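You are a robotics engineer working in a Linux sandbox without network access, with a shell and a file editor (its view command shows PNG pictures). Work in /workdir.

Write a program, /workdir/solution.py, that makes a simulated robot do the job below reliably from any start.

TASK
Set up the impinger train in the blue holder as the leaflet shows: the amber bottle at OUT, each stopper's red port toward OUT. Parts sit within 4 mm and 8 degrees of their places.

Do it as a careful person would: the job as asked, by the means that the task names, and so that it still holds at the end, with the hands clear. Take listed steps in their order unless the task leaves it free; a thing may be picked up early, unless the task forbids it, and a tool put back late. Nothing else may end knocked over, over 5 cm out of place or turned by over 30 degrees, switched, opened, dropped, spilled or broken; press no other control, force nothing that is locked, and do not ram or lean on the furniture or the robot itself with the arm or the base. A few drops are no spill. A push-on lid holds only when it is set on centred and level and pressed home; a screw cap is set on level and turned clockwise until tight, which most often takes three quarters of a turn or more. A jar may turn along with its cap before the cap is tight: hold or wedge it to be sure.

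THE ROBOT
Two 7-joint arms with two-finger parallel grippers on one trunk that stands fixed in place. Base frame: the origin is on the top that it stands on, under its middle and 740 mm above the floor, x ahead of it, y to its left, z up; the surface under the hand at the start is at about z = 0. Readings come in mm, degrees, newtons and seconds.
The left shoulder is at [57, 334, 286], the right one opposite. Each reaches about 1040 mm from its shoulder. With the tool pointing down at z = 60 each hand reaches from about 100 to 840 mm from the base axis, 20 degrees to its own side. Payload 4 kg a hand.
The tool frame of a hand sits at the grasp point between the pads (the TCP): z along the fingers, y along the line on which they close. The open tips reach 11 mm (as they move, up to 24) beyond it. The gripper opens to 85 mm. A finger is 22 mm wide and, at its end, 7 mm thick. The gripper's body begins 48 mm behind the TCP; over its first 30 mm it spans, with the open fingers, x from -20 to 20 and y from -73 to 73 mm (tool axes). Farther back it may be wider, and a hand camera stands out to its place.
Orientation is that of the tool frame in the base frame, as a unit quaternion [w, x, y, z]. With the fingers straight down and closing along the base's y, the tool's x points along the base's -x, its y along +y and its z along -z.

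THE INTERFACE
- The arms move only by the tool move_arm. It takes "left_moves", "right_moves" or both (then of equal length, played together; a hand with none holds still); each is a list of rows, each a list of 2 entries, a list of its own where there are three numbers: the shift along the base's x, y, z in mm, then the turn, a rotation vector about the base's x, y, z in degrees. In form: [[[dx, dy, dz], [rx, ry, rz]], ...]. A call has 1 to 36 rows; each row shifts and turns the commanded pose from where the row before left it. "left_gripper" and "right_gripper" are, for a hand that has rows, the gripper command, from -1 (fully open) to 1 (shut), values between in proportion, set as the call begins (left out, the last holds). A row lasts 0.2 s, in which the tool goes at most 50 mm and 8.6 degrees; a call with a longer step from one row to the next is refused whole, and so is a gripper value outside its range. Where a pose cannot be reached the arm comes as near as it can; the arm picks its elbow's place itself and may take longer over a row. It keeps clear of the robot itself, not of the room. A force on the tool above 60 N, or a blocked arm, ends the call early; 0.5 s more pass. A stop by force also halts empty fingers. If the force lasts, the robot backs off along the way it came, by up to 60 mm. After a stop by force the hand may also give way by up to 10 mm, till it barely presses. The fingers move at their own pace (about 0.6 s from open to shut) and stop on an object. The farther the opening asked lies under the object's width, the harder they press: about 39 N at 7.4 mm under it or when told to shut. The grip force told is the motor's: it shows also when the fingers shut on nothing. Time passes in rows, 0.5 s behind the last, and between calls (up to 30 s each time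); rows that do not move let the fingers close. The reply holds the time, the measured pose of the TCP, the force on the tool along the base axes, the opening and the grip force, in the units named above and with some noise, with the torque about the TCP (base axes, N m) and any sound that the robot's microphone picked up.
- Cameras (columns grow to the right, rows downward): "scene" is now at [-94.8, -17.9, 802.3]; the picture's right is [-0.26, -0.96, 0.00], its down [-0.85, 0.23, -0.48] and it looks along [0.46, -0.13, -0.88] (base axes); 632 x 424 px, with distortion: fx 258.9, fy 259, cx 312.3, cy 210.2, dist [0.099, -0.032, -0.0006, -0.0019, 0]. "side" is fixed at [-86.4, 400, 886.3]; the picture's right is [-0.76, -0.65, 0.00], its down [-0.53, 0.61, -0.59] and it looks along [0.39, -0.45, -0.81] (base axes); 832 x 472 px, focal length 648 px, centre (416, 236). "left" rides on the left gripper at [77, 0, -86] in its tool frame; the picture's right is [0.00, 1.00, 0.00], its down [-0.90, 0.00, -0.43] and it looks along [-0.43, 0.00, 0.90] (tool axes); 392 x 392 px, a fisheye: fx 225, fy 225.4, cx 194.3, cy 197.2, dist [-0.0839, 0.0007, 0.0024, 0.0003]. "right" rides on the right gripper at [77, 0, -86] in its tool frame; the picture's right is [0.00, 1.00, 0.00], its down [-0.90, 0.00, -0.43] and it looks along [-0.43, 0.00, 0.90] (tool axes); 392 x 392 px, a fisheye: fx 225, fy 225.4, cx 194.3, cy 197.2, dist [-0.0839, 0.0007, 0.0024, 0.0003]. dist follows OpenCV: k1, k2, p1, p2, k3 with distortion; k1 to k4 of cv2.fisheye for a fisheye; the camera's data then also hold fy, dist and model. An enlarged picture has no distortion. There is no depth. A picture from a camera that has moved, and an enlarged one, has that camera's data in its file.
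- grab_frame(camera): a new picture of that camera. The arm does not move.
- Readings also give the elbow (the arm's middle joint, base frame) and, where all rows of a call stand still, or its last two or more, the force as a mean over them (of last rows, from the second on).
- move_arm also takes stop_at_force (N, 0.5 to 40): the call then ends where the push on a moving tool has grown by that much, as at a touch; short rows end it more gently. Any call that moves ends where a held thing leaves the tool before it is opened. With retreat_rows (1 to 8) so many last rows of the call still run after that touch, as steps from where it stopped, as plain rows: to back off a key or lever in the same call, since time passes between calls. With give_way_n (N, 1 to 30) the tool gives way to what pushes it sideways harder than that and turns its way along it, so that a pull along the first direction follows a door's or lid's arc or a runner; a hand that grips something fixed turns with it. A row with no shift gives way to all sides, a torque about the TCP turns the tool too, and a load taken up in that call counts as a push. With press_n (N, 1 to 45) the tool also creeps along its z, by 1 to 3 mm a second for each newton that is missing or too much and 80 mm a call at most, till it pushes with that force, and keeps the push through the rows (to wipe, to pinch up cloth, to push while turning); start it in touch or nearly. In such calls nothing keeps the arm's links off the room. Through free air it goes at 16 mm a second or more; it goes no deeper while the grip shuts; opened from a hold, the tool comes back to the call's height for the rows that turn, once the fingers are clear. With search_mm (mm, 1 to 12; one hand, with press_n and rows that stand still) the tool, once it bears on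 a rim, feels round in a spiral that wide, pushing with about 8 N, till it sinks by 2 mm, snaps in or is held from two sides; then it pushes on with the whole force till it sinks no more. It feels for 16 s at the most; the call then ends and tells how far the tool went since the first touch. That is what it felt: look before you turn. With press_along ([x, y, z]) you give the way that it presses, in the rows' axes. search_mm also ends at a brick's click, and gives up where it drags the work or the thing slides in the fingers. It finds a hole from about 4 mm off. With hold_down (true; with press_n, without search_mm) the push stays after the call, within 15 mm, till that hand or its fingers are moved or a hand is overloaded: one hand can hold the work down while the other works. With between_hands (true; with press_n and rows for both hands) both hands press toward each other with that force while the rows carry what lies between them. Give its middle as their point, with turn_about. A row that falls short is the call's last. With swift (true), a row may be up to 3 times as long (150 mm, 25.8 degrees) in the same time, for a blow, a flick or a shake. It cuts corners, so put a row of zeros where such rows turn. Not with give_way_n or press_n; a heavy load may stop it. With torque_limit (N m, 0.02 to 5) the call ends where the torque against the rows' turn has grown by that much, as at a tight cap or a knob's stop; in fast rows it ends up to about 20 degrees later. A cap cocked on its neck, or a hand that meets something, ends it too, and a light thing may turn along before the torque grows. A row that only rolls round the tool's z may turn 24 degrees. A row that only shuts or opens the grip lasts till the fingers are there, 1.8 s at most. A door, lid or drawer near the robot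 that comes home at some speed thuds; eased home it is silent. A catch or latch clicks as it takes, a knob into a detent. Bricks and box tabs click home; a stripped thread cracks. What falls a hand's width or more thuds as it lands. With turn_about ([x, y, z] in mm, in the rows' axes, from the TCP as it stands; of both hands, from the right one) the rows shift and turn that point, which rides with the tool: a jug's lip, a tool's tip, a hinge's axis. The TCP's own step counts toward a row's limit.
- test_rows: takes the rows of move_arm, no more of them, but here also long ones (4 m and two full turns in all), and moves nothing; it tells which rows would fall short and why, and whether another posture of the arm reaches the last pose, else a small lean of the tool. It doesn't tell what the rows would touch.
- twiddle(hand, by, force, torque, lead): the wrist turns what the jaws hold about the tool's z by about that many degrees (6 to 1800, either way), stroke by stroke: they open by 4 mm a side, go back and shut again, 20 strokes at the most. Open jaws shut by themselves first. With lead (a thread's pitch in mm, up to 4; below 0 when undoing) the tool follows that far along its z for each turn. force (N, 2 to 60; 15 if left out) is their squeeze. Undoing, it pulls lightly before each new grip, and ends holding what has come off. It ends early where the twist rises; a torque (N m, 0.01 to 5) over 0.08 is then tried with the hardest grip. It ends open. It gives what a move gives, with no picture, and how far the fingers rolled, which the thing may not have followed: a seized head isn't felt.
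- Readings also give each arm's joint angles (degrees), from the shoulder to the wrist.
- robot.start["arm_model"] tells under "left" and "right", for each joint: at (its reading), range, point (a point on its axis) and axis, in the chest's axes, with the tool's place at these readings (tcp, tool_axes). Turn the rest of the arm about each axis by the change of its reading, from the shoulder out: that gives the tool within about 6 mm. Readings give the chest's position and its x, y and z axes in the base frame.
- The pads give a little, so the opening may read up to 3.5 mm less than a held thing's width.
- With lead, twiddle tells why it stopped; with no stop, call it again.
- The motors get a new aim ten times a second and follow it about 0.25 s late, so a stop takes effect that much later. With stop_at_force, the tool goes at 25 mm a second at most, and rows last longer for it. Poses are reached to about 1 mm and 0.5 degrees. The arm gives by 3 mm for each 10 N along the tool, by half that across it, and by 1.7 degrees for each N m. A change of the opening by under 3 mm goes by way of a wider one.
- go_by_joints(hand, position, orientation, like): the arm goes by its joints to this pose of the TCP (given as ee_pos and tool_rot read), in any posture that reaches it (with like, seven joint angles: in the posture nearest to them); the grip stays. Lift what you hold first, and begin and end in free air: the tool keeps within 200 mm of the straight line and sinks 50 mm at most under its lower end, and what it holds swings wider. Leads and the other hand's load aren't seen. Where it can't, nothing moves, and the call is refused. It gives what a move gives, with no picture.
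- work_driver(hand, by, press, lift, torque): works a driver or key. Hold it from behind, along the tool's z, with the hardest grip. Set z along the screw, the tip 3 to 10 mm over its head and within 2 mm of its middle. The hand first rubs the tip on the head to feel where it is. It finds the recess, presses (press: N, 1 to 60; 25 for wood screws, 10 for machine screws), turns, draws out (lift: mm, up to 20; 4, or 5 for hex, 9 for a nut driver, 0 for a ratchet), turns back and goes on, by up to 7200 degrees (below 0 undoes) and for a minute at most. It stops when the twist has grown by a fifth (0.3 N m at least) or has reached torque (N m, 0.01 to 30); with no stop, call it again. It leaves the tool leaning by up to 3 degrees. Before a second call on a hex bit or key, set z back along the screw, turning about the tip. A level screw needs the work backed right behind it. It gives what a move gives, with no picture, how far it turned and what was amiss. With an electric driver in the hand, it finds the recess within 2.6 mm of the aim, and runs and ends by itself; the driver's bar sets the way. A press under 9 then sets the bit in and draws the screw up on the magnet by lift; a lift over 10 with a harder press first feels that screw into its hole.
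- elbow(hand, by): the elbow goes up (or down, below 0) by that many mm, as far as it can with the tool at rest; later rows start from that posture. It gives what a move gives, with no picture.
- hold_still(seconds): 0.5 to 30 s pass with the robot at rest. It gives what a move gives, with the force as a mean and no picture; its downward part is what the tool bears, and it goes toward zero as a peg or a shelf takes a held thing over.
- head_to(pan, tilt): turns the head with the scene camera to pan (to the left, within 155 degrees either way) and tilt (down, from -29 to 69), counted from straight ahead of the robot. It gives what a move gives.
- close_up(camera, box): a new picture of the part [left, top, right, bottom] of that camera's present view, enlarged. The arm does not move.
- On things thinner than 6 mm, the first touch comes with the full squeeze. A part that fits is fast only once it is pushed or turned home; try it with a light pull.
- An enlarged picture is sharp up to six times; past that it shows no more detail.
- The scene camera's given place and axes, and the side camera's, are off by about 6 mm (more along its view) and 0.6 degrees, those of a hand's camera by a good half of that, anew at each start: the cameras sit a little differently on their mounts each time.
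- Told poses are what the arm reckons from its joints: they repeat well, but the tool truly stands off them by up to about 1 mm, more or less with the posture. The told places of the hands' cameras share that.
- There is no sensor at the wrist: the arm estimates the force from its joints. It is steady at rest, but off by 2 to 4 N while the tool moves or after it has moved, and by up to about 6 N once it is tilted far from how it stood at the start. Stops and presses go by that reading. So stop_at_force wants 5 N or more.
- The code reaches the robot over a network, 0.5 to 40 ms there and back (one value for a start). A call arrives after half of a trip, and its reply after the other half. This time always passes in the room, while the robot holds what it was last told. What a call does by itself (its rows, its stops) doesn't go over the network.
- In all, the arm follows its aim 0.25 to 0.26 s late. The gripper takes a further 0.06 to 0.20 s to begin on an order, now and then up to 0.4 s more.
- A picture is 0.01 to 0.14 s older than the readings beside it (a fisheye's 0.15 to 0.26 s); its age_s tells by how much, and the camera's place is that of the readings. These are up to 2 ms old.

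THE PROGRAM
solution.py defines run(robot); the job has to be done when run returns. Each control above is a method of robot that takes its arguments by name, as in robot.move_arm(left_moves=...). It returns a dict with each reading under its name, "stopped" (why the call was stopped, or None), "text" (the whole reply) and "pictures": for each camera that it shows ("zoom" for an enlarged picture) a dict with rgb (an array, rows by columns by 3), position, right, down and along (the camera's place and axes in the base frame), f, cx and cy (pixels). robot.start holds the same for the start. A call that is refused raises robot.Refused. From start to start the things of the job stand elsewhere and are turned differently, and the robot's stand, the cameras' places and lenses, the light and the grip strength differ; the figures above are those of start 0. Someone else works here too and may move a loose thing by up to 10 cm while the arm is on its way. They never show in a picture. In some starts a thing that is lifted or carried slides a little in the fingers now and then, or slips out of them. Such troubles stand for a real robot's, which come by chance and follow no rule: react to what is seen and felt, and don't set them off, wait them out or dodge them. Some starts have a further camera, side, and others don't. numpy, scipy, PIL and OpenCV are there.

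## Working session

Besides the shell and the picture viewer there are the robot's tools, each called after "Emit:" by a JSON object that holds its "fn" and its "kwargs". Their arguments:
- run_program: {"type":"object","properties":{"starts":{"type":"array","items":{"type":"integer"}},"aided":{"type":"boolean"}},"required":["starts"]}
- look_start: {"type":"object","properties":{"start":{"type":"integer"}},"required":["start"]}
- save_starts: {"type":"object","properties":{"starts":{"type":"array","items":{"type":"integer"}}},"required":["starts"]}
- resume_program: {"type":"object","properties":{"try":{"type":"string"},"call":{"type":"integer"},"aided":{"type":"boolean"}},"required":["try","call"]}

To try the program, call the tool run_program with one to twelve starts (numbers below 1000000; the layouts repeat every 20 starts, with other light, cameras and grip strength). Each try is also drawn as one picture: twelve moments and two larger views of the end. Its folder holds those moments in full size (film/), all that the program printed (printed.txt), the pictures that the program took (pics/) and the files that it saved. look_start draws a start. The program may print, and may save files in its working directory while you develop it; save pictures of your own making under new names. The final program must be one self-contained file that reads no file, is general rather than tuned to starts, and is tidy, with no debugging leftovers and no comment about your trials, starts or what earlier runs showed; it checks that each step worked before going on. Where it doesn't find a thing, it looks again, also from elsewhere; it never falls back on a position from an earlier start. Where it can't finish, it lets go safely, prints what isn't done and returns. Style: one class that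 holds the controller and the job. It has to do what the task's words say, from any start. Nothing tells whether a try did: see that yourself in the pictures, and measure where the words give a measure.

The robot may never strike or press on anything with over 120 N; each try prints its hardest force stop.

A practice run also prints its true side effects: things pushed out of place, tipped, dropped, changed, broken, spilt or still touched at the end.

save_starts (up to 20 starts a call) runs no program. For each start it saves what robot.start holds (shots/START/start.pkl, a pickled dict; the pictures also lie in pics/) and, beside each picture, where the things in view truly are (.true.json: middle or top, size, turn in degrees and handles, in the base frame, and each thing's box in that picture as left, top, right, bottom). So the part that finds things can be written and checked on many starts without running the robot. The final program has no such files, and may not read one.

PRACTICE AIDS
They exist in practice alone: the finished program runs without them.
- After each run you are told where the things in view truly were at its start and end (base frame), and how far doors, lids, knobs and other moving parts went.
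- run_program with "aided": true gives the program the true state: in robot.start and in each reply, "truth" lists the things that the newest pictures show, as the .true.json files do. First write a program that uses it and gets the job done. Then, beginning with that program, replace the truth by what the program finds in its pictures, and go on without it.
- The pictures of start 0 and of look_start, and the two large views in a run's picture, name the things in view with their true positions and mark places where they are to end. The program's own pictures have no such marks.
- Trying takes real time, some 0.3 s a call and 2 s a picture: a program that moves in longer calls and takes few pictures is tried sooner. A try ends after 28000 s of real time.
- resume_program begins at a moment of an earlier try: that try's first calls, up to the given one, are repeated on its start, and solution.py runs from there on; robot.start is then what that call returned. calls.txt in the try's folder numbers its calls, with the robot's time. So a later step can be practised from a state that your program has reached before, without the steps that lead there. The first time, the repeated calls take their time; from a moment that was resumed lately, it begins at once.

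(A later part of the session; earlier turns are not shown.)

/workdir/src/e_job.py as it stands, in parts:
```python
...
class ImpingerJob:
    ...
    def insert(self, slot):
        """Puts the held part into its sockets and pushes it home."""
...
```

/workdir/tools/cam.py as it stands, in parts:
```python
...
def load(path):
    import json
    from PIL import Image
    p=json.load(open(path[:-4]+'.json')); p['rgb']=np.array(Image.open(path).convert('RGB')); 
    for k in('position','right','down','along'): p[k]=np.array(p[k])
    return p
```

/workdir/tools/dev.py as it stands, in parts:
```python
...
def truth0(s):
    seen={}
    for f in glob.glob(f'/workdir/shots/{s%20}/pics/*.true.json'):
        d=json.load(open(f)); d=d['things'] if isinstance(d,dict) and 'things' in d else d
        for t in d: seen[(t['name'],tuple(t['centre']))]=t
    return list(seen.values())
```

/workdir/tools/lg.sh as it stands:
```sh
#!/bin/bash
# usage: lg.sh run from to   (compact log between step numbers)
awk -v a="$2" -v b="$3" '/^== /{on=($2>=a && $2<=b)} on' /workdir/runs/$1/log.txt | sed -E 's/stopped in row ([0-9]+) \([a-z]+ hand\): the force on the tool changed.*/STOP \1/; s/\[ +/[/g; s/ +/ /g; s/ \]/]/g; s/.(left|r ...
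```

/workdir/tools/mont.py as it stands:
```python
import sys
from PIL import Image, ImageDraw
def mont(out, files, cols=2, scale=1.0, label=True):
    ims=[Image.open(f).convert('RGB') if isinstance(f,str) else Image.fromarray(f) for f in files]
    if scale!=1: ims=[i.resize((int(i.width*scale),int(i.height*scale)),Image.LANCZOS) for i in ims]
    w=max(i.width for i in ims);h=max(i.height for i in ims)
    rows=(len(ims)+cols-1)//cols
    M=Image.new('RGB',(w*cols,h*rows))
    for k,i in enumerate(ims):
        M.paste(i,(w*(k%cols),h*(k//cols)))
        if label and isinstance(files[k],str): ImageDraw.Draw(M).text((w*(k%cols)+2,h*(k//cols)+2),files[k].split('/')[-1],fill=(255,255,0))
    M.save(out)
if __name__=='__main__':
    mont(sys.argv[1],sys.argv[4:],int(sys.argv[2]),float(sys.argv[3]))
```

View /workdir/start0/pics/000_side.png

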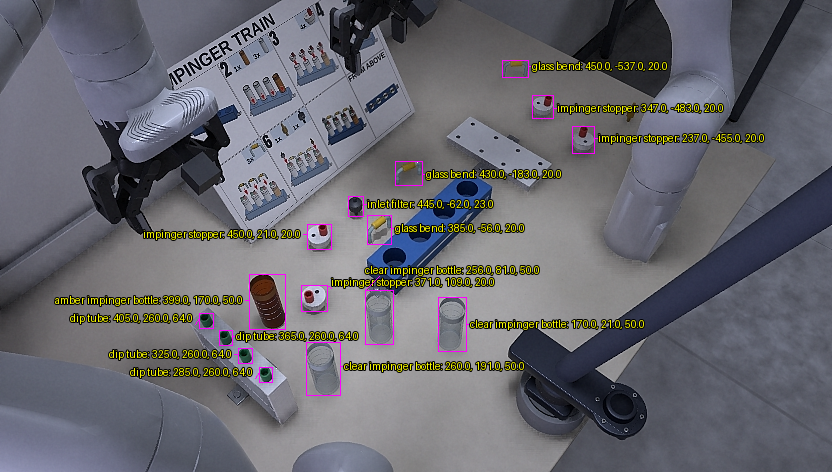

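```bash
cd /workdir && tools/lg.sh 007_start6 0 0 | cut -c1-260; tools/lg.sh 007_start6 4 4| cut -c1-260; tools/lg.sh 007_start6 8 8| cut -c1-260; tools/lg.sh 007_start6 12 12| cut -c1-260 | head -60
```

```text
== 0 clear bottle try 1 real 153 cpu 33
58 t112 l 14 [-322.6 -283.4 -54.7] {g-0.41} -> [201.5 46.1 257.7] F [-0.6 -0.5 0.9] w 60.4 0.0 
 note #59 clear(206,27):64
 take clear bottle [206.2 26.6 0] left cost 35 lean 0/0 w 36 direct True
60 t115 l 6 [4.7 -19.5 -119.5] {g-0.18} -> [206.4 27 137.6] F [0.2 -0.3 1.7] w 50.4 0.0 
 fit #61 clear bottle s 0.66 d [0.2 -0.4 0] r [0 0 0] c [206.4 26.3 50] err [-0.6 -1.7 0] yaw 0.0/166.0 tilt 0.0/0
62 t118 l 11 [0 -0.7 -39.4] {saf9} -> [206.9 26.4 98] F [-0.8 -1 2.2] w 50.4 0.0 
 fit #63 clear bottle s 0.62 d [0.1 0.2 0] r [0 0 0] c [206.5 26.4 50] err [-0.5 -1.6 0] yaw 0.0/166.0 tilt 0.0/0
64 t119 l 2 [-0.4 0 0.2] -> [206.3 26.6 98.3] F [-0.3 -0.7 1] w 50.4 0.0 
65 t120 l 2 [0.2 -0.2 -0.1] -> [206.1 25.7 98.5] F [0.2 -0.5 0.2] w 50.4 0.0 
66 t121 l 2 [0.4 0.7 -0.3] -> [207.3 26.4 98.3] F [-0.4 -1 0.8] w 50.4 0.1 
67 t122 l 2 [-0.8 0 -0.1] -> [206.4 26.5 97.3] F [0 -0.7 0.1] w 50.4 0.0 
68 t124 l 4 [0 0 0] {g0.36} -> [206.5 26.5 97.4] F [-0.2 -0.8 1.1] w 36.0 38.3 
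69 t126 l 8 [0 0 63] -> [206.5 26.7 161.4] F [-0.8 -0.2 -1.7] w 36.0 38.8 
70 t127 l 5 [76 13.5 3] -> [282.4 40.1 164.2] F [-1.2 -0.2 -1.8] w 36.0 38.3 
 fit #71 holder s 0.88 d [-1.4 -0.5 0] r [0 0 -0.4] c [313.7 -110.6 20]
 fit #71 clear bottle s 0.64 d [0.7 1.3 -0.9] r [-0.2 -1.1 0] c [280.7 40.8 115.9] err [-1.3 -0.2 -1.1] yaw 15.2/-179.0 tilt 1.0/0
72 t130 l 9 [33 -57.6 -18.9] -> [315.5 -17.7 145.3] F [-0.4 -0.3 0.8] w 36.0 38.1 
 fit #73 holder s 0.72 d [0 0.5 0] r [0 0 0] c [313.8 -110.1 20]
 fit #73 clear bottle s 0.67 d [-0.1 -0.2 0] r [0 0.5 0] c [314.5 -18.1 97] err [-0.5 -0.1 -1] yaw 14.9/-179.0 tilt 0.4/1
74 t131 l 2 [-0.2 0.7 0] -> [314.9 -16.6 145.3] F [-0.8 -0.5 0.2] w 36.0 38.6 
75 t132 l 2 [0.4 -0.4 0] -> [315.7 -17.3 144.6] F [-0.5 -0.8 0.1] w 36.0 38.4 
76 t133 l 2 [-0.4 0.3 0.7] -> [314.6 -17 145.7] F [-0.3 -0.5 -0.4] w 36.0 37.9 
77 t134 l 2 [0.7 0 -0.4] -> [315.5 -16.9 145.3] F [0.2 -0.8 -0.7] w 36.0 38.5 
78 t136 l 17 [0 0 -46] {saf12} -> [315 -17 138.5] F [-0.2 -1 -1.5] w 36.0 38.2 STOP 8
79 t155 l 3 [0 0 0] {'press_n': 15, 'search_mm': 3} -> [316.2 -16.7 103.5] F [-4.9 -3.5 8.5] w 36.0 38.2 the left tool went since the first touch: [0.8, 1.0, 0.0]
80 t157 l 3 [0 0 0] {g-0.04} -> [316 -16.8 103.5] F [-1.4 -0.2 0.8] w 44.0 0.1 
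81 t159 l 7 [-0.2 0.8 40] -> [318.3 -13 138.8] F [-1.1 0.3 -0.8] w 44.0 0.0 
 fit #82 clear bottle s 0.66 d [-1.2 -0.5 0.4] r [1.2 0.4 0] c [313.8 -18 55.6] err [-1.2 -1 -0.4] yaw 14.8/-179.0 tilt 0.5/0
 done
== 4 stopper try 1 real 424 cpu 49
155 t306 r 14 [79.4 381.5 105.8] {g-0.41} -> [394.4 179.1 249.9] F [-0.1 -0.4 2.1] w 60.0 0.0 
 note #156 stopp(401,170):80
 take stopper [400.7 169.5 0] right cost 46 lean 0/0 w 38 direct True
157 t309 r 7 [6.3 -9.6 -174] {g-0.22} -> [401.1 169.4 75.7] F [-0.7 0.7 1.3] w 52.0 0.1 
 fit #158 stopper s 0.76 d [-0.2 -0.4 0] r [0 0 -1.8] c [400.6 169 20] err [0.6 1 0] yaw -121.3/-122.0 tilt 0.0/0
159 t310 r 2 [-0.5 -0.4 0.2] -> [400.2 169.9 76.2] F [1.5 0 1] w 52.0 0.0 
160 t311 r 2 [0.4 -0.9 -0.3] -> [401.2 168.4 76.3] F [0 1.2 0.6] w 52.0 0.0 
161 t314 r 11 [-0.6 0.6 -40.4] {saf9} -> [400.3 168.6 36.1] F [0.9 0.4 -0.1] w 52.0 0.1 
 fit #162 stopper s 0.67 d [-0.2 -0.1 0] r [0 0 0.1] c [400.4 168.9 20] err [0.4 0.9 0] yaw -121.2/-122.0 tilt 0.0/0
163 t315 r 2 [0.1 0.3 -0.2] -> [400.5 169.9 36.2] F [0.4 -0.3 -0.1] w 52.0 0.1 
164 t316 r 2 [-0.1 -1 -0.3] -> [400.3 168.2 35.3] F [2 0.9 1.6] w 52.4 0.0 
165 t318 r 2 [0.1 0.7 0.6] -> [400.6 169.4 36.3] F [1.2 0.8 0.8] w 52.0 0.0 
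166 t319 r 2 [-0.2 -0.5 -0.4] -> [400.6 169.4 36.2] F [0.9 1.7 0.2] w 52.0 0.1 
167 t321 r 4 [0 0 0] {g0.32} -> [400.2 168.8 36.4] F [1 2.2 2.4] w 37.6 38.0 
168 t323 r 6 [0 0 37] -> [400.5 169.1 72.7] F [-0.4 -0.3 -0.9] w 37.6 37.7 
169 t326 r 15 [-121.5 -128.3 92.7] -> [278.7 40.3 165.4] F [-0.1 0.3 1.7] w 37.6 37.9 
 fit #170 clear bottle s 0.71 d [1.7 1.2 0] r [0 0 0] c [315.1 -16.5 54] err [0.1 0.5 -2] yaw 14.8/-179.0 tilt 0.0/0
 fit #170 stopper s 0.72 d [-0.4 -0.4 -0.8] r [-0.2 -0.1 -0.6] c [279.2 40.4 148.2] err [0.2 1.4 -0.8] yaw -90.9/-91.0 tilt 0.2/0
171 t329 r 10 [35.9 -56.8 -19.2] -> [314.2 -16.9 146.3] F [0.6 1.1 1] w 37.6 38.0 
 fit #172 clear bottle s 0.50 d [0.4 -0.6 0] r [0 0 0] c [315.5 -17.1 54] err [0.5 -0.1 -2] yaw 14.8/-179.0 tilt 0.0/0
 fit #172 stopper s 0.69 d [-0.6 0 0.3] r [0 -0.1 -0.2] c [315 -17.3 129.4] err [0 0.7 -0.6] yaw -90.0/-90.0 tilt 0.3/0
173 t330 r 2 [0.5 0.3 -0.4] -> [314.3 -16.6 146.3] F [1.2 1.9 1.8] w 37.6 37.4 
174 t331 r 2 [0.4 0 -0.4] -> [315.6 -16 145.1] F [1.5 -0.1 1.3] w 37.6 38.3 
175 t332 r 2 [-0.9 -0.6 0.8] -> [314.4 -16.5 146] F [0.2 0.3 0.5] w 37.6 38.3 
176 t333 r 2 [0.3 -0.1 -0.1] -> [314.4 -16.4 145.7] F [1.5 -0.6 0.8] w 37.6 38.2 
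177 t336 r 11 [0 0 -20] {saf12} -> [314.5 -16.5 130.3] F [0.8 0.5 1.2] w 37.6 37.8 STOP 11
178 t337 r 3 [0 0 0] {g-0.07} -> [314.5 -16.5 130.3] F [0.7 0.6 0.7] w 45.2 0.0 
179 t339 r 7 [0.2 0.3 40] -> [315 -16 170.4] F [-0.2 0.6 1.5] w 45.2 0.0 
 fit #180 stopper s 0.77 d [-0.3 -0.1 0] r [-0.1 -0.2 0.3] c [315 -17.1 113.4] err [0 -0.1 -0.6] yaw -89.2/-89.0 tilt 0.2/0
 done
== 8 dip tube try 1 real 609 cpu 58
258 t469 r 17 [-0.6 -441.8 256.9] -> [299.7 -620.1 420.6] F [1.4 0.8 2.2] w 45.2 0.1 
259 t472 l 13 [45.4 -365.3 -137.6] {g-0.41} -> [345.2 254.7 282.6] F [0.4 0.5 0.6] w 60.4 0.0 
 note #260 dip(365,259):72 dip(325,259):64 dip(285,259):50 inlet_L(346,312):40 clear(290,380):34
 take dip tube [365.1 259.2 6] left cost 38 lean 0/0 w 14 direct True
261 t476 l 6 [19.9 4.5 -109.6] {g0.34} -> [365.8 259.5 173.2] F [-1.3 0.3 0.9] w 28.4 0.0 
 fit #262 head s 0.76 d [-0.6 0.1 0] r [0 0 0] c [364.5 259.3 64] err [-0.5 -0.7 0] yaw -0.0/90.0 tilt 0.0/0
263 t477 l 2 [-1.3 -0.2 -0.2] -> [364.7 259.6 173] F [-0.5 -0.3 0.1] w 28.4 0.0 
264 t479 l 11 [-0.2 -0.3 -40] {saf9} -> [364.4 259.4 132.6] F [0.2 -0.2 1.1] w 28.4 0.0 
 fit #265 head s 0.72 d [0 0.2 0] r [0 0 0] c [364.5 259.6 64] err [-0.5 -0.4 0] yaw 0.0/90.0 tilt 0.0/0
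266 t480 l 2 [0.1 0.2 0.4] -> [364.6 259.4 132.7] F [0 -0.4 1.1] w 28.4 0.0 
267 t481 l 2 [-0.1 0.2 0.3] -> [364.3 259.4 132.5] F [-0.8 -0.5 0.7] w 28.4 0.0 
268 t482 l 2 [0.2 0.2 0.5] -> [364.8 260.4 133.9] F [-0.9 -0.3 0.3] w 28.4 0.0 
269 t483 l 2 [-0.3 -0.8 -0.9] -> [364.3 259.3 132.5] F [0.2 0.1 -0.9] w 28.4 0.1 
270 t485 l 4 [0 0 0] {g0.88} -> [364.4 259.2 132.5] F [-0.3 0.3 1] w 13.6 29.2 
271 t488 l 14 [0 0 135] -> [364.1 259.9 267.4] F [-0.5 -1.3 0.2] w 13.6 28.8 
272 t492 l 17 [-49.5 -224.3 -9.9] -> [314.8 34.9 257.7] F [0.4 0.4 0.2] w 13.6 28.8 
 fit #273 stopper s 0.83 d [0.4 -1.5 0] r [0 0 0.4] c [315.4 -18.7 112] err [0.4 -1.7 -2] yaw -88.8/-89.0 tilt 0.0/0
 fit #273 dip tube s 0.70 d [-0.8 1 -1.4] r [0 -0.2 0] c [314 34.2 187.8] err [0 0.2 -1.2] yaw -104.7/-15.0 tilt 0.4/0
274 t494 l 7 [1.3 -44 -8.8] -> [316 -9.2 248.9] F [-0.6 0.8 1.3] w 13.6 29.0 
 fit #275 stopper s 0.66 d [-1.2 1 0] r [0 0 -0.8] c [314.1 -17.7 112] err [-0.9 -0.7 -2] yaw -89.5/-89.0 tilt 0.0/0
 fit #275 dip tube s 0.68 d [0.7 0.1 -0.3] r [0 0.4 0] c [314.9 -10.3 178.8] err [-1.1 0.7 -1.2] yaw -104.7/-15.0 tilt 0.6/0
276 t495 l 2 [-1 0.4 0.3] -> [314.9 -9.2 248.9] F [-1.2 0.1 -0.3] w 13.6 28.3 
277 t496 l 2 [0.1 0.4 0.3] -> [315.3 -7.9 249.9] F [-1.8 -0.3 0.2] w 13.6 29.0 
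278 t497 l 2 [-0.3 -0.9 -0.7] -> [315 -9.1 248.7] F [0 1.4 -0.5] w 13.6 28.2 
279 t498 l 2 [0 0.3 0.5] -> [315.1 -9.1 248.7] F [-0.5 -0.9 0.3] w 13.6 28.8 
280 t505 l 29 [0 0 -108] {saf12} -> [315.1 -9.5 144.7] F [-0.3 1.1 7.8] w 13.6 28.7 
281 t506 l 3 [0 0 0] {g0.49} -> [315.1 -9.5 144.8] F [-0.2 0.7 1.2] w 21.6 0.0 
282 t508 l 7 [0.3 -0.1 40] -> [314.9 -8.7 181.3] F [0.1 0.4 -0.5] w 21.6 0.0 
 fit #283 head s 0.70 d [-0.4 0.2 0] r [0.5 -0.7 0] c [313.9 -9.3 74.5] err [-0.1 0.7 -1.5] yaw -105.2/-16.0 tilt 0.6/0
 done
== 12 glass bend try 1 real 842 cpu 78
359 t644 l 27 [-15.9 805.2 239.5] -> [299 619.8 420] F [0 -0.2 -0.4] w 21.6 0.1 
360 t647 r 10 [118.6 221.8 -169.9] {g-0.41} -> [418.6 -398 250.4] F [1.3 0.8 2] w 60.4 0.1 
 note #361 glass(439,-399):69
 take glass bend [439.3 -398.9 0] right cost 38 lean 0/0 w 12 direct True
362 t651 r 7 [20.7 -0.9 -162.9] {g0.39} -> [439.6 -398.9 87.6] F [-0.1 0.8 1.8] w 26.4 0.0 
 fit #363 glass bend s 0.76 d [-0.4 -0.1 0] r [0 0 -0.1] c [438.9 -399.1 20] err [0.9 -0.1 0] yaw 173.2/-7.0 tilt 0.0/0
364 t654 r 11 [-0.7 -0.2 -40.1] {saf9} -> [438.3 -399 46.6] F [1.8 -0.1 2.8] w 26.4 0.1 
 fit #365 glass bend s 0.74 d [0 -0.1 0] r [0 0 0] c [438.9 -399.1 20] err [0.9 -0.1 0] yaw 173.2/-7.0 tilt 0.0/0
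366 t655 r 2 [0.6 -0.1 0.9] -> [439.4 -399.2 48.4] F [0.7 0.6 2.3] w 26.4 0.0 
367 t656 r 2 [-0.5 0.1 -0.9] -> [438.3 -398.9 47.2] F [2.4 0.7 1.3] w 26.4 0.1 
368 t657 r 2 [0.6 -0.2 0.3] -> [439 -399.9 47.4] F [-0.1 1 1.3] w 26.4 0.0 
369 t658 r 2 [-0.1 0.8 0.1] -> [438.9 -398.9 47.3] F [0.2 0.5 0.8] w 26.4 0.0 
370 t660 r 4 [0 0 0] {g0.93} -> [439.8 -398.9 48.1] F [0.3 0.2 1.9] w 12.0 30.6 
371 t662 r 6 [0 0 39] -> [439.4 -398.7 86.7] F [1.1 1.2 0] w 12.0 30.3 
372 t667 r 22 [-126.4 391.5 108.4] -> [312.7 -7.6 194.8] F [1.2 0.1 2.5] w 12.0 31.1 
 fit #373 stopper s 0.64 d [1.3 0.9 0] r [0 0 1.4] c [315.1 -16.8 112] err [1.1 1.2 -2] yaw -88.2/-88.0 tilt 0.0/0
 fit #373 head s 0.77 d [0.2 -0.8 0] r [0 0 0] c [316.9 -71 74] err [0.9 1 -2] yaw -15.0/74.0 tilt 0.0/0
 fit #373 glass bend s 0.63 d [0.5 -1 -0.8] r [-0.4 -0.1 -1] c [313.8 -6.2 165.9] err [0.8 0.8 -1.1] yaw 92.4/-87.0 tilt 0.4/0
374 t669 r 7 [2.5 -42 -8.9] -> [314.6 -49.1 185.8] F [-0.1 1.7 1.1] w 12.0 30.9 
 fit #375 stopper s 0.25 d [0.2 0.8 0] r [0 0 1.3] c [315.1 -16 112] err [1.1 2 -2] yaw -86.8/-88.0 tilt 0.0/0
 fit #375 head s 0.52 d [0.1 0.7 0] r [0 0 0] c [316.9 -70.3 74] err [0.9 1.7 -2] yaw -15.0/74.0 tilt 0.0/0
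 fit #375 glass bend s 0.55 d [0 -0.3 -0.3] r [0.3 0 0.1] c [315.6 -47.6 156.6] err [1.6 1.4 -1.4] yaw 91.9/-87.0 tilt 0.4/0
376 t670 r 2 [0.3 -0.2 0.4] -> [315.6 -49.1 186] F [0.9 0.5 1.2] w 12.0 30.7 
377 t671 r 2 [-0.7 -0.2 0.2] -> [315.1 -49.2 186.3] F [1 0.2 1.9] w 12.0 30.8 
378 t672 r 2 [-0.2 -0.1 -0.1] -> [314.4 -49.8 186.3] F [1.9 2.2 1] w 12.0 30.2 
379 t673 r 2 [0.5 0.5 -0.1] -> [314.8 -49.3 186.3] F [0.2 1 1.9] w 12.0 30.5 
380 t676 r 12 [0 0 -22] {saf12} -> [315.4 -48.8 170.2] F [1.6 0.5 3.1] w 12.0 30.5 STOP 12
381 t693 r 3 [0 0 0] {'press_n': 15, 'search_mm': 3} -> [318.2 -49.4 170.5] F [-0.6 2.6 9.4] w 12.0 30.8 the right tool went since the first touch: [2.6, -0.4, 0.2]
382 t695 r 5 [0 0 15.7] -> [317.7 -50.3 183] F [0.8 0.2 0.1] w 12.0 31.3 
 fit #383 stopper s 0.22 d [-0.5 1.4 0] r [0 0 -6.1] c [315.5 -15.4 112] err [0.5 1.6 -2] yaw -94.3/-84.0 tilt 0.0/0
 fit #383 head s 0.57 d [-0.2 0.5 0] r [0 0 0] c [316.7 -69.7 74] err [0.7 1.3 -2] yaw -15.0/79.0 tilt 0.0/0
 fit #383 glass bend s 0.58 d [0.2 0.4 -0.1] r [0.5 0 0.1] c [318.4 -48.7 153.7] err [0.4 1.3 -1.3] yaw 91.9/-87.0 tilt 0.3/0
384 t696 r 3 [-2.5 1.1 3.3] -> [315.3 -48.7 186] F [0.2 0 0.1] w 12.0 31.2 
385 t697 r 2 [-0.1 -0.5 0.3] -> [315.4 -48.7 186.1] F [0.3 0.3 1] w 12.0 30.4 
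386 t698 r 2 [-0.2 -0.5 0.2] -> [315.1 -50 187] F [-0.1 1.7 2.1] w 12.0 30.9 
387 t699 r 2 [0.1 0.8 -0.7] -> [315.1 -49 185.8] F [-0.4 1.7 0.5] w 12.0 31.3 
388 t702 r 12 [0 0 -22] {saf12} -> [315.6 -49.1 170.4] F [0.6 0.8 1.8] w 12.0 30.8 STOP 12
389 t719 r 3 [0 0 0] {'press_n': 15, 'search_mm': 3} -> [318 -48.6 170.1] F [-0.5 2.7 9.4] w 12.0 30.4 the right tool went since the first touch: [2.3, 0.2, 0.2]
390 t720 r 5 [0 0 16.2] -> [317.8 -49.2 183.8] F [2 0.9 0.5] w 12.0 30.8 
 fit #391 stopper s 0.25 d [1.2 1.2 0] r [0 0 2.3] c [316 -15.7 112] err [1 1.3 -2] yaw -85.8/-81.0 tilt 0.0/0
 fit #391 head s 0.56 d [0.5 -0.1 0] r [0 0 0] c [317.2 -69.9 74] err [0.2 1.1 -2] yaw -15.0/80.0 tilt 0.0/0
 fit #391 glass bend s 0.59 d [0 -0.2 -0.1] r [-0.1 0 0] c [319 -47.5 154.4] err [1 1.5 -1.6] yaw 91.7/-87.0 tilt 0.3/1
392 t722 r 3 [-2.5 -0.1 2.6] -> [315.7 -49.8 185.4] F [1.9 0.3 0.8] w 12.0 30.6 
393 t723 r 2 [-0.4 0.5 1] -> [314.9 -48.7 186.7] F [0.9 0.7 -0.5] w 12.0 30.5 
394 t724 r 2 [0.4 -0.6 -0.3] -> [315.7 -49.9 186.4] F [-0.1 -0.3 0.4] w 12.0 30.9 
395 t725 r 2 [-0.4 0.6 0] -> [314.7 -50 186.8] F [1.6 2 1.4] w 12.0 31.3 
396 t727 r 12 [0 0 -22] {saf12} -> [315.7 -49.4 181.7] F [1.3 1 1.8] w 12.0 30.8 STOP 7
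397 t744 r 3 [0 0 0] {'press_n': 15, 'search_mm': 3} -> [317.3 -48.1 170.1] F [-1.1 1.2 9.3] w 12.0 30.9 the right tool went since the first touch: [1.8, 0.9, 0.0]
398 t746 r 5 [0 0 16.3] -> [317.7 -48.6 183.4] F [0.9 -0.2 0] w 12.0 30.8 
 !! RuntimeError('the glass bend does not go in')
 NOT DONE
399 t748 r 8 [0 0 76.6] -> [318 -49.1 260.5] F [1.8 -0.1 0.3] w 12.0 30.4 
== 12 glass bend try 2 real 1067 cpu 82
400 t750 r 5 [-5.1 41.7 -64.1] -> [312.9 -7.6 196.1] F [0.3 1.2 1.5] w 12.0 30.4 
 fit #401 stopper s 0.64 d [1.5 0.9 0] r [0 0 4.9] c [315.9 -16 112] err [0.9 1 -2] yaw -83.2/-83.0 tilt 0.0/0
 fit #401 head s 0.73 d [0.2 0 0] r [0 0 0] c [317.4 -69.9 74] err [0.4 0.1 -2] yaw -15.0/81.0 tilt 0.0/0
 fit #401 glass bend s 0.59 d [0 -0.2 0] r [0.4 -0.3 -0.1] c [313.9 -5.7 166.7] err [0.9 1.3 -1.3] yaw 92.0/-87.0 tilt 0.7/1
402 t752 r 8 [3 -41.2 -9.7] -> [315.5 -48.9 186.1] F [0.5 0.4 2.5] w 12.0 30.6 
 fit #403 stopper s 0.31 d [-1.4 1.3 0] r [0 0 -2.7] c [314.9 -14.6 112] err [-0.1 2.4 -2] yaw -86.0/-83.0 tilt 0.0/0
```

```bash
cd /workdir && python3 tools/fv.py 007_start0 146 148 427 429 007_start6 71 73 170 172 273 275 373 375
```

```text
(no output)
```

View /workdir/tmp/a.png

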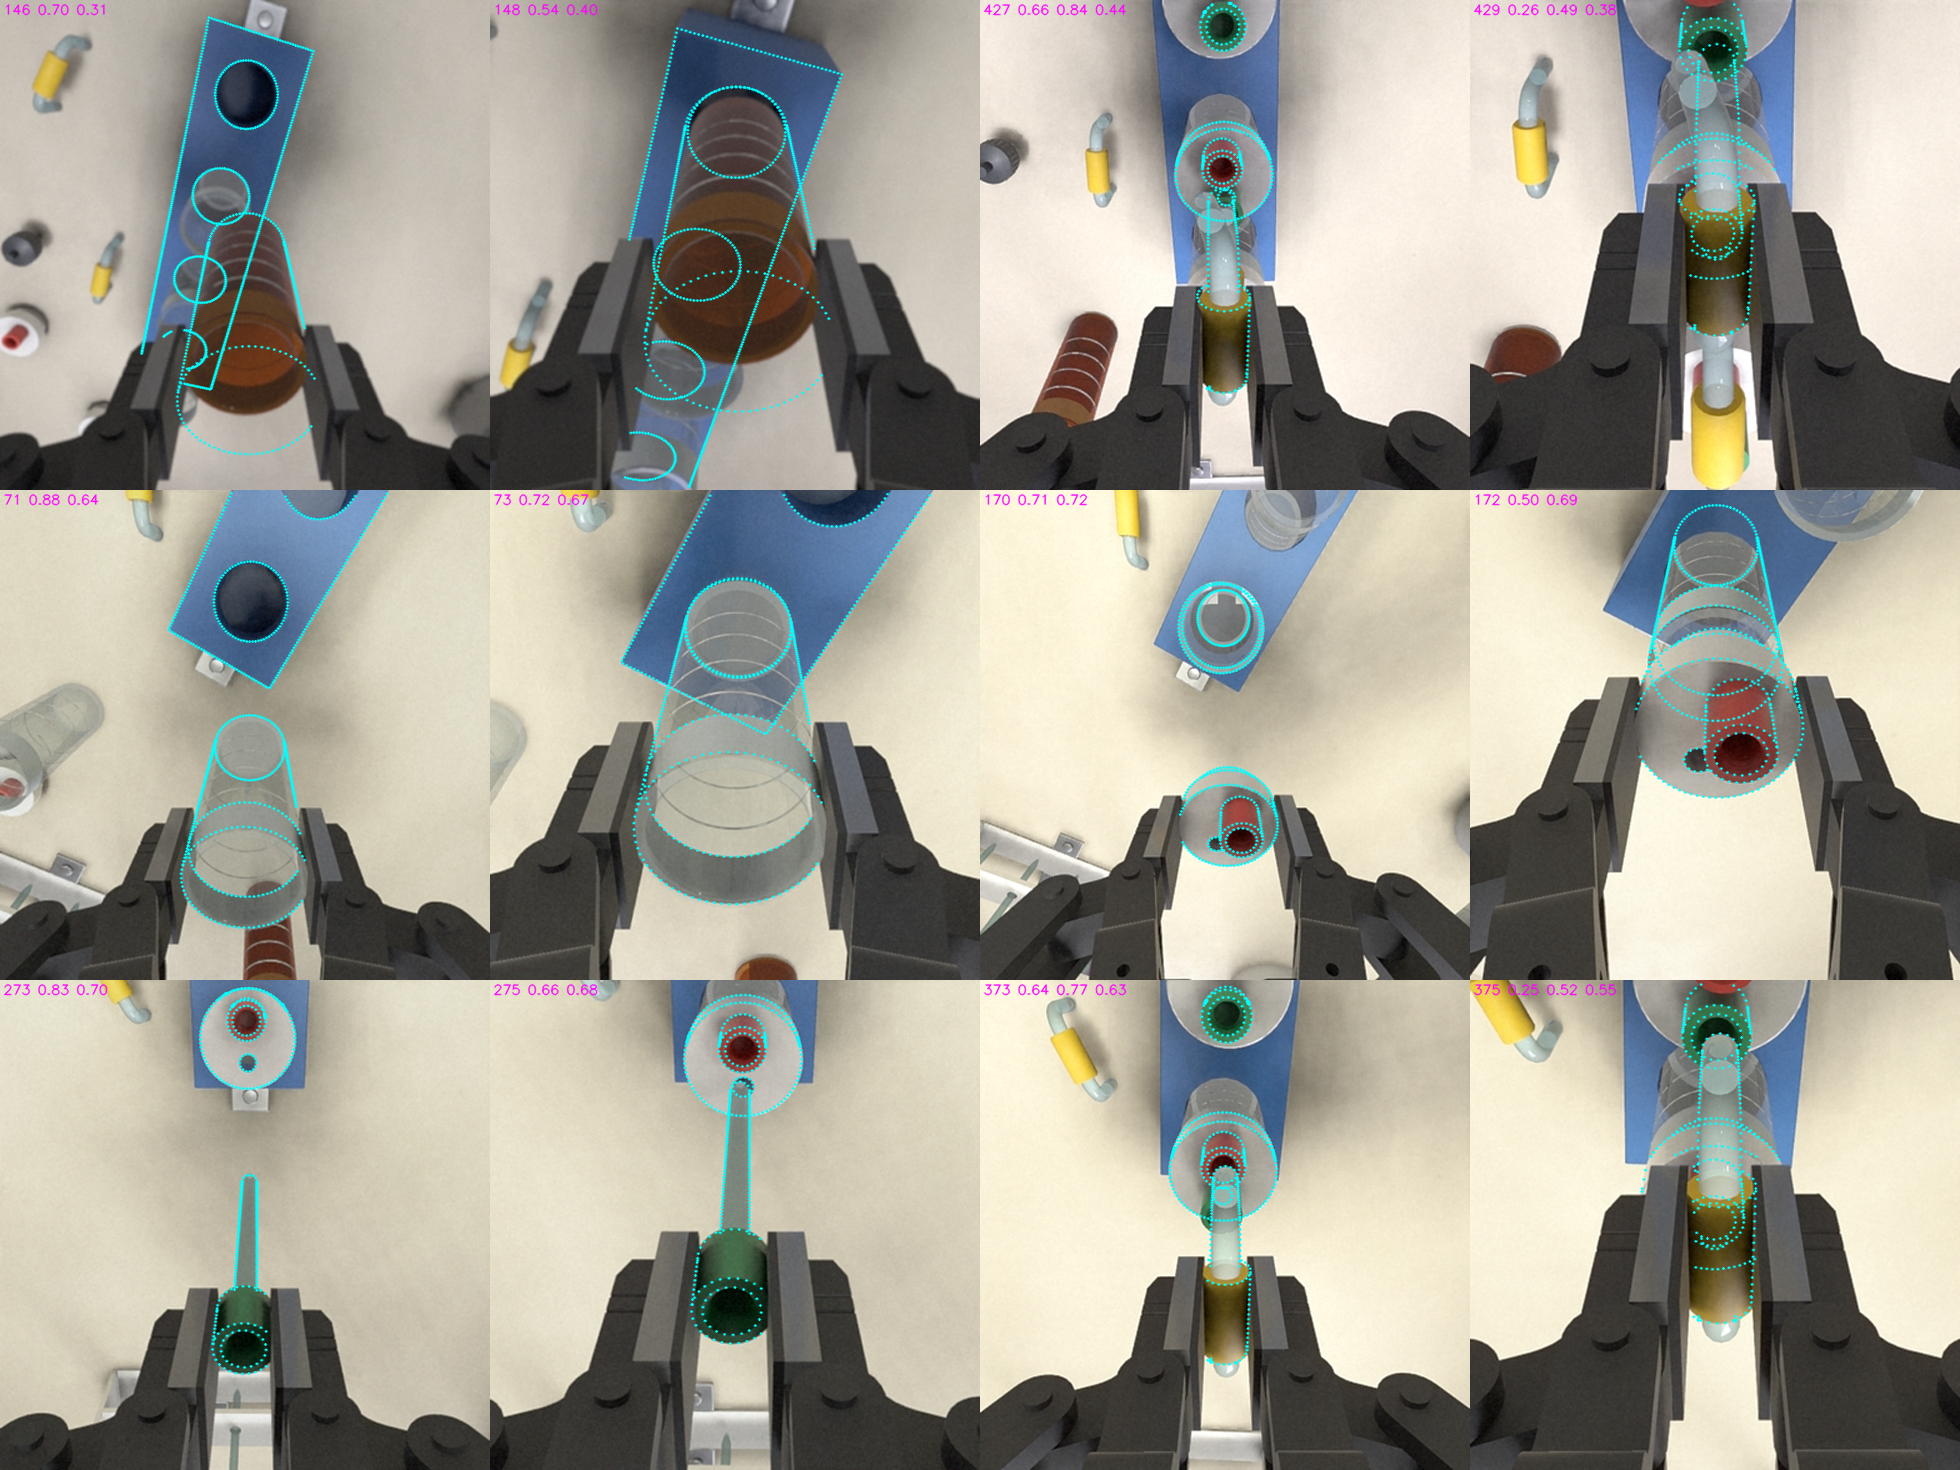

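```bash
cd /workdir && cat > tools/t15.py <<'E'
exec(open('tools/dev.py').read())
for s in (5,19,3):
    print(s,[(t['name'].split()[-1],t['centre'],t['yaw'],t['tilt']) for t in truth0(s) if t['tilt']>5 or 'bend' in t['name']])
for run in ('007_start0','007_start6'):
    D=pickle.load(open(f'runs/{run}/dev.pkl','rb')); last={}
    for n,c,k,r in D['calls']:
        for t in r.get('truth',[]):
            if 'stopper' in t['name'] and abs(t['centre'][2]-114)<2:
                key=round((t['centre'][1]+110)/62-.5)
                if last.get(key)!=t['yaw'] and key in last and abs(last[key]-t['yaw'])>0: print(run[-1],n,key,last[key],'>',t['yaw'],'S' if 'search_mm' in k else 'F' if 'stop_at_force' in k else '',end=' | ')
                last[key]=t['yaw']
        if n>470: break
    print()
E
python3 tools/t15.py; python3 - <<'E'
import sys; sys.path.insert(0,'/workdir/tools')
from mont import mont
from PIL import Image; import numpy as np, glob
ims=[np.array(Image.open(f'/workdir/shots/{s}/pics/000_scene.png').convert('RGB').resize((948,636))) for s in (5,19)]
mont('/workdir/tmp/a.png',ims,2)
E
```

```text
5 [('bend', [121.0, -626.0, 20.0], -119.0, 0), ('bend', [158.0, -351.0, 20.0], -11.0, 0), ('bend', [253.0, -270.0, 5.0], 160.0, 85)]
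19 [('bend', [380.0, -330.0, 20.0], 7.0, 0), ('bend', [363.0, -109.0, 20.0], 72.0, 0), ('bend', [483.0, -389.0, 20.0], -132.0, 0), ('filter', [414.0, -179.0, 11.0], 90.0, 90)]
3 [('bend', [125.0, -573.0, 20.0], 13.0, 0), ('bend', [413.0, -545.0, 20.0], -125.0, 0), ('bend', [399.0, -820.0, 20.0], 73.0, 0)]
0 351 0 -89.0 > -88.0 F | 0 376 -1 -90.0 > -87.0 F | 0 402 1 -90.0 > -85.0 S | 0 403 1 -85.0 > -84.0  | 0 435 0 -88.0 > -89.0 S | 0 435 -1 -87.0 > -88.0 S | 0 443 0 -89.0 > -88.0 S | 0 443 -1 -88.0 > -86.0 S | 0 446 0 -88.0 > -87.0  | 0 451 0 -87.0 > -90.0 S | 0 451 -1 -86.0 > -80.0 S | 0 452 0 -90.0 > -91.0  | 
6 280 1 -89.0 > -88.0 F | 6 380 1 -88.0 > -89.0 F | 6 381 1 -89.0 > -85.0 S | 6 381 0 -91.0 > -92.0 S | 6 382 1 -85.0 > -84.0  | 6 388 1 -84.0 > -85.0 F | 6 389 1 -85.0 > -83.0 S | 6 389 0 -92.0 > -94.0 S | 6 390 1 -83.0 > -81.0  | 6 397 1 -81.0 > -84.0 S | 6 398 1 -84.0 > -83.0  | 6 398 0 -94.0 > -95.0  | 6 408 1 -83.0 > -84.0 F | 6 409 1 -84.0 > -81.0 S | 6 410 1 -81.0 > -80.0  | 6 410 0 -95.0 > -96.0  | 6 417 1 -80.0 > -77.0 S | 6 417 0 -96.0 > -97.0 S | 6 442 1 -77.0 > -76.0 S | 6 450 1 -76.0 > -75.0 S | 6 450 0 -97.0 > -96.0 S | 6 457 0 -96.0 > -97.0 F | 6 458 1 -75.0 > -68.0 S | 6 458 0 -97.0 > -99.0 S | 6 459 1 -68.0 > -67.0  | 
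```

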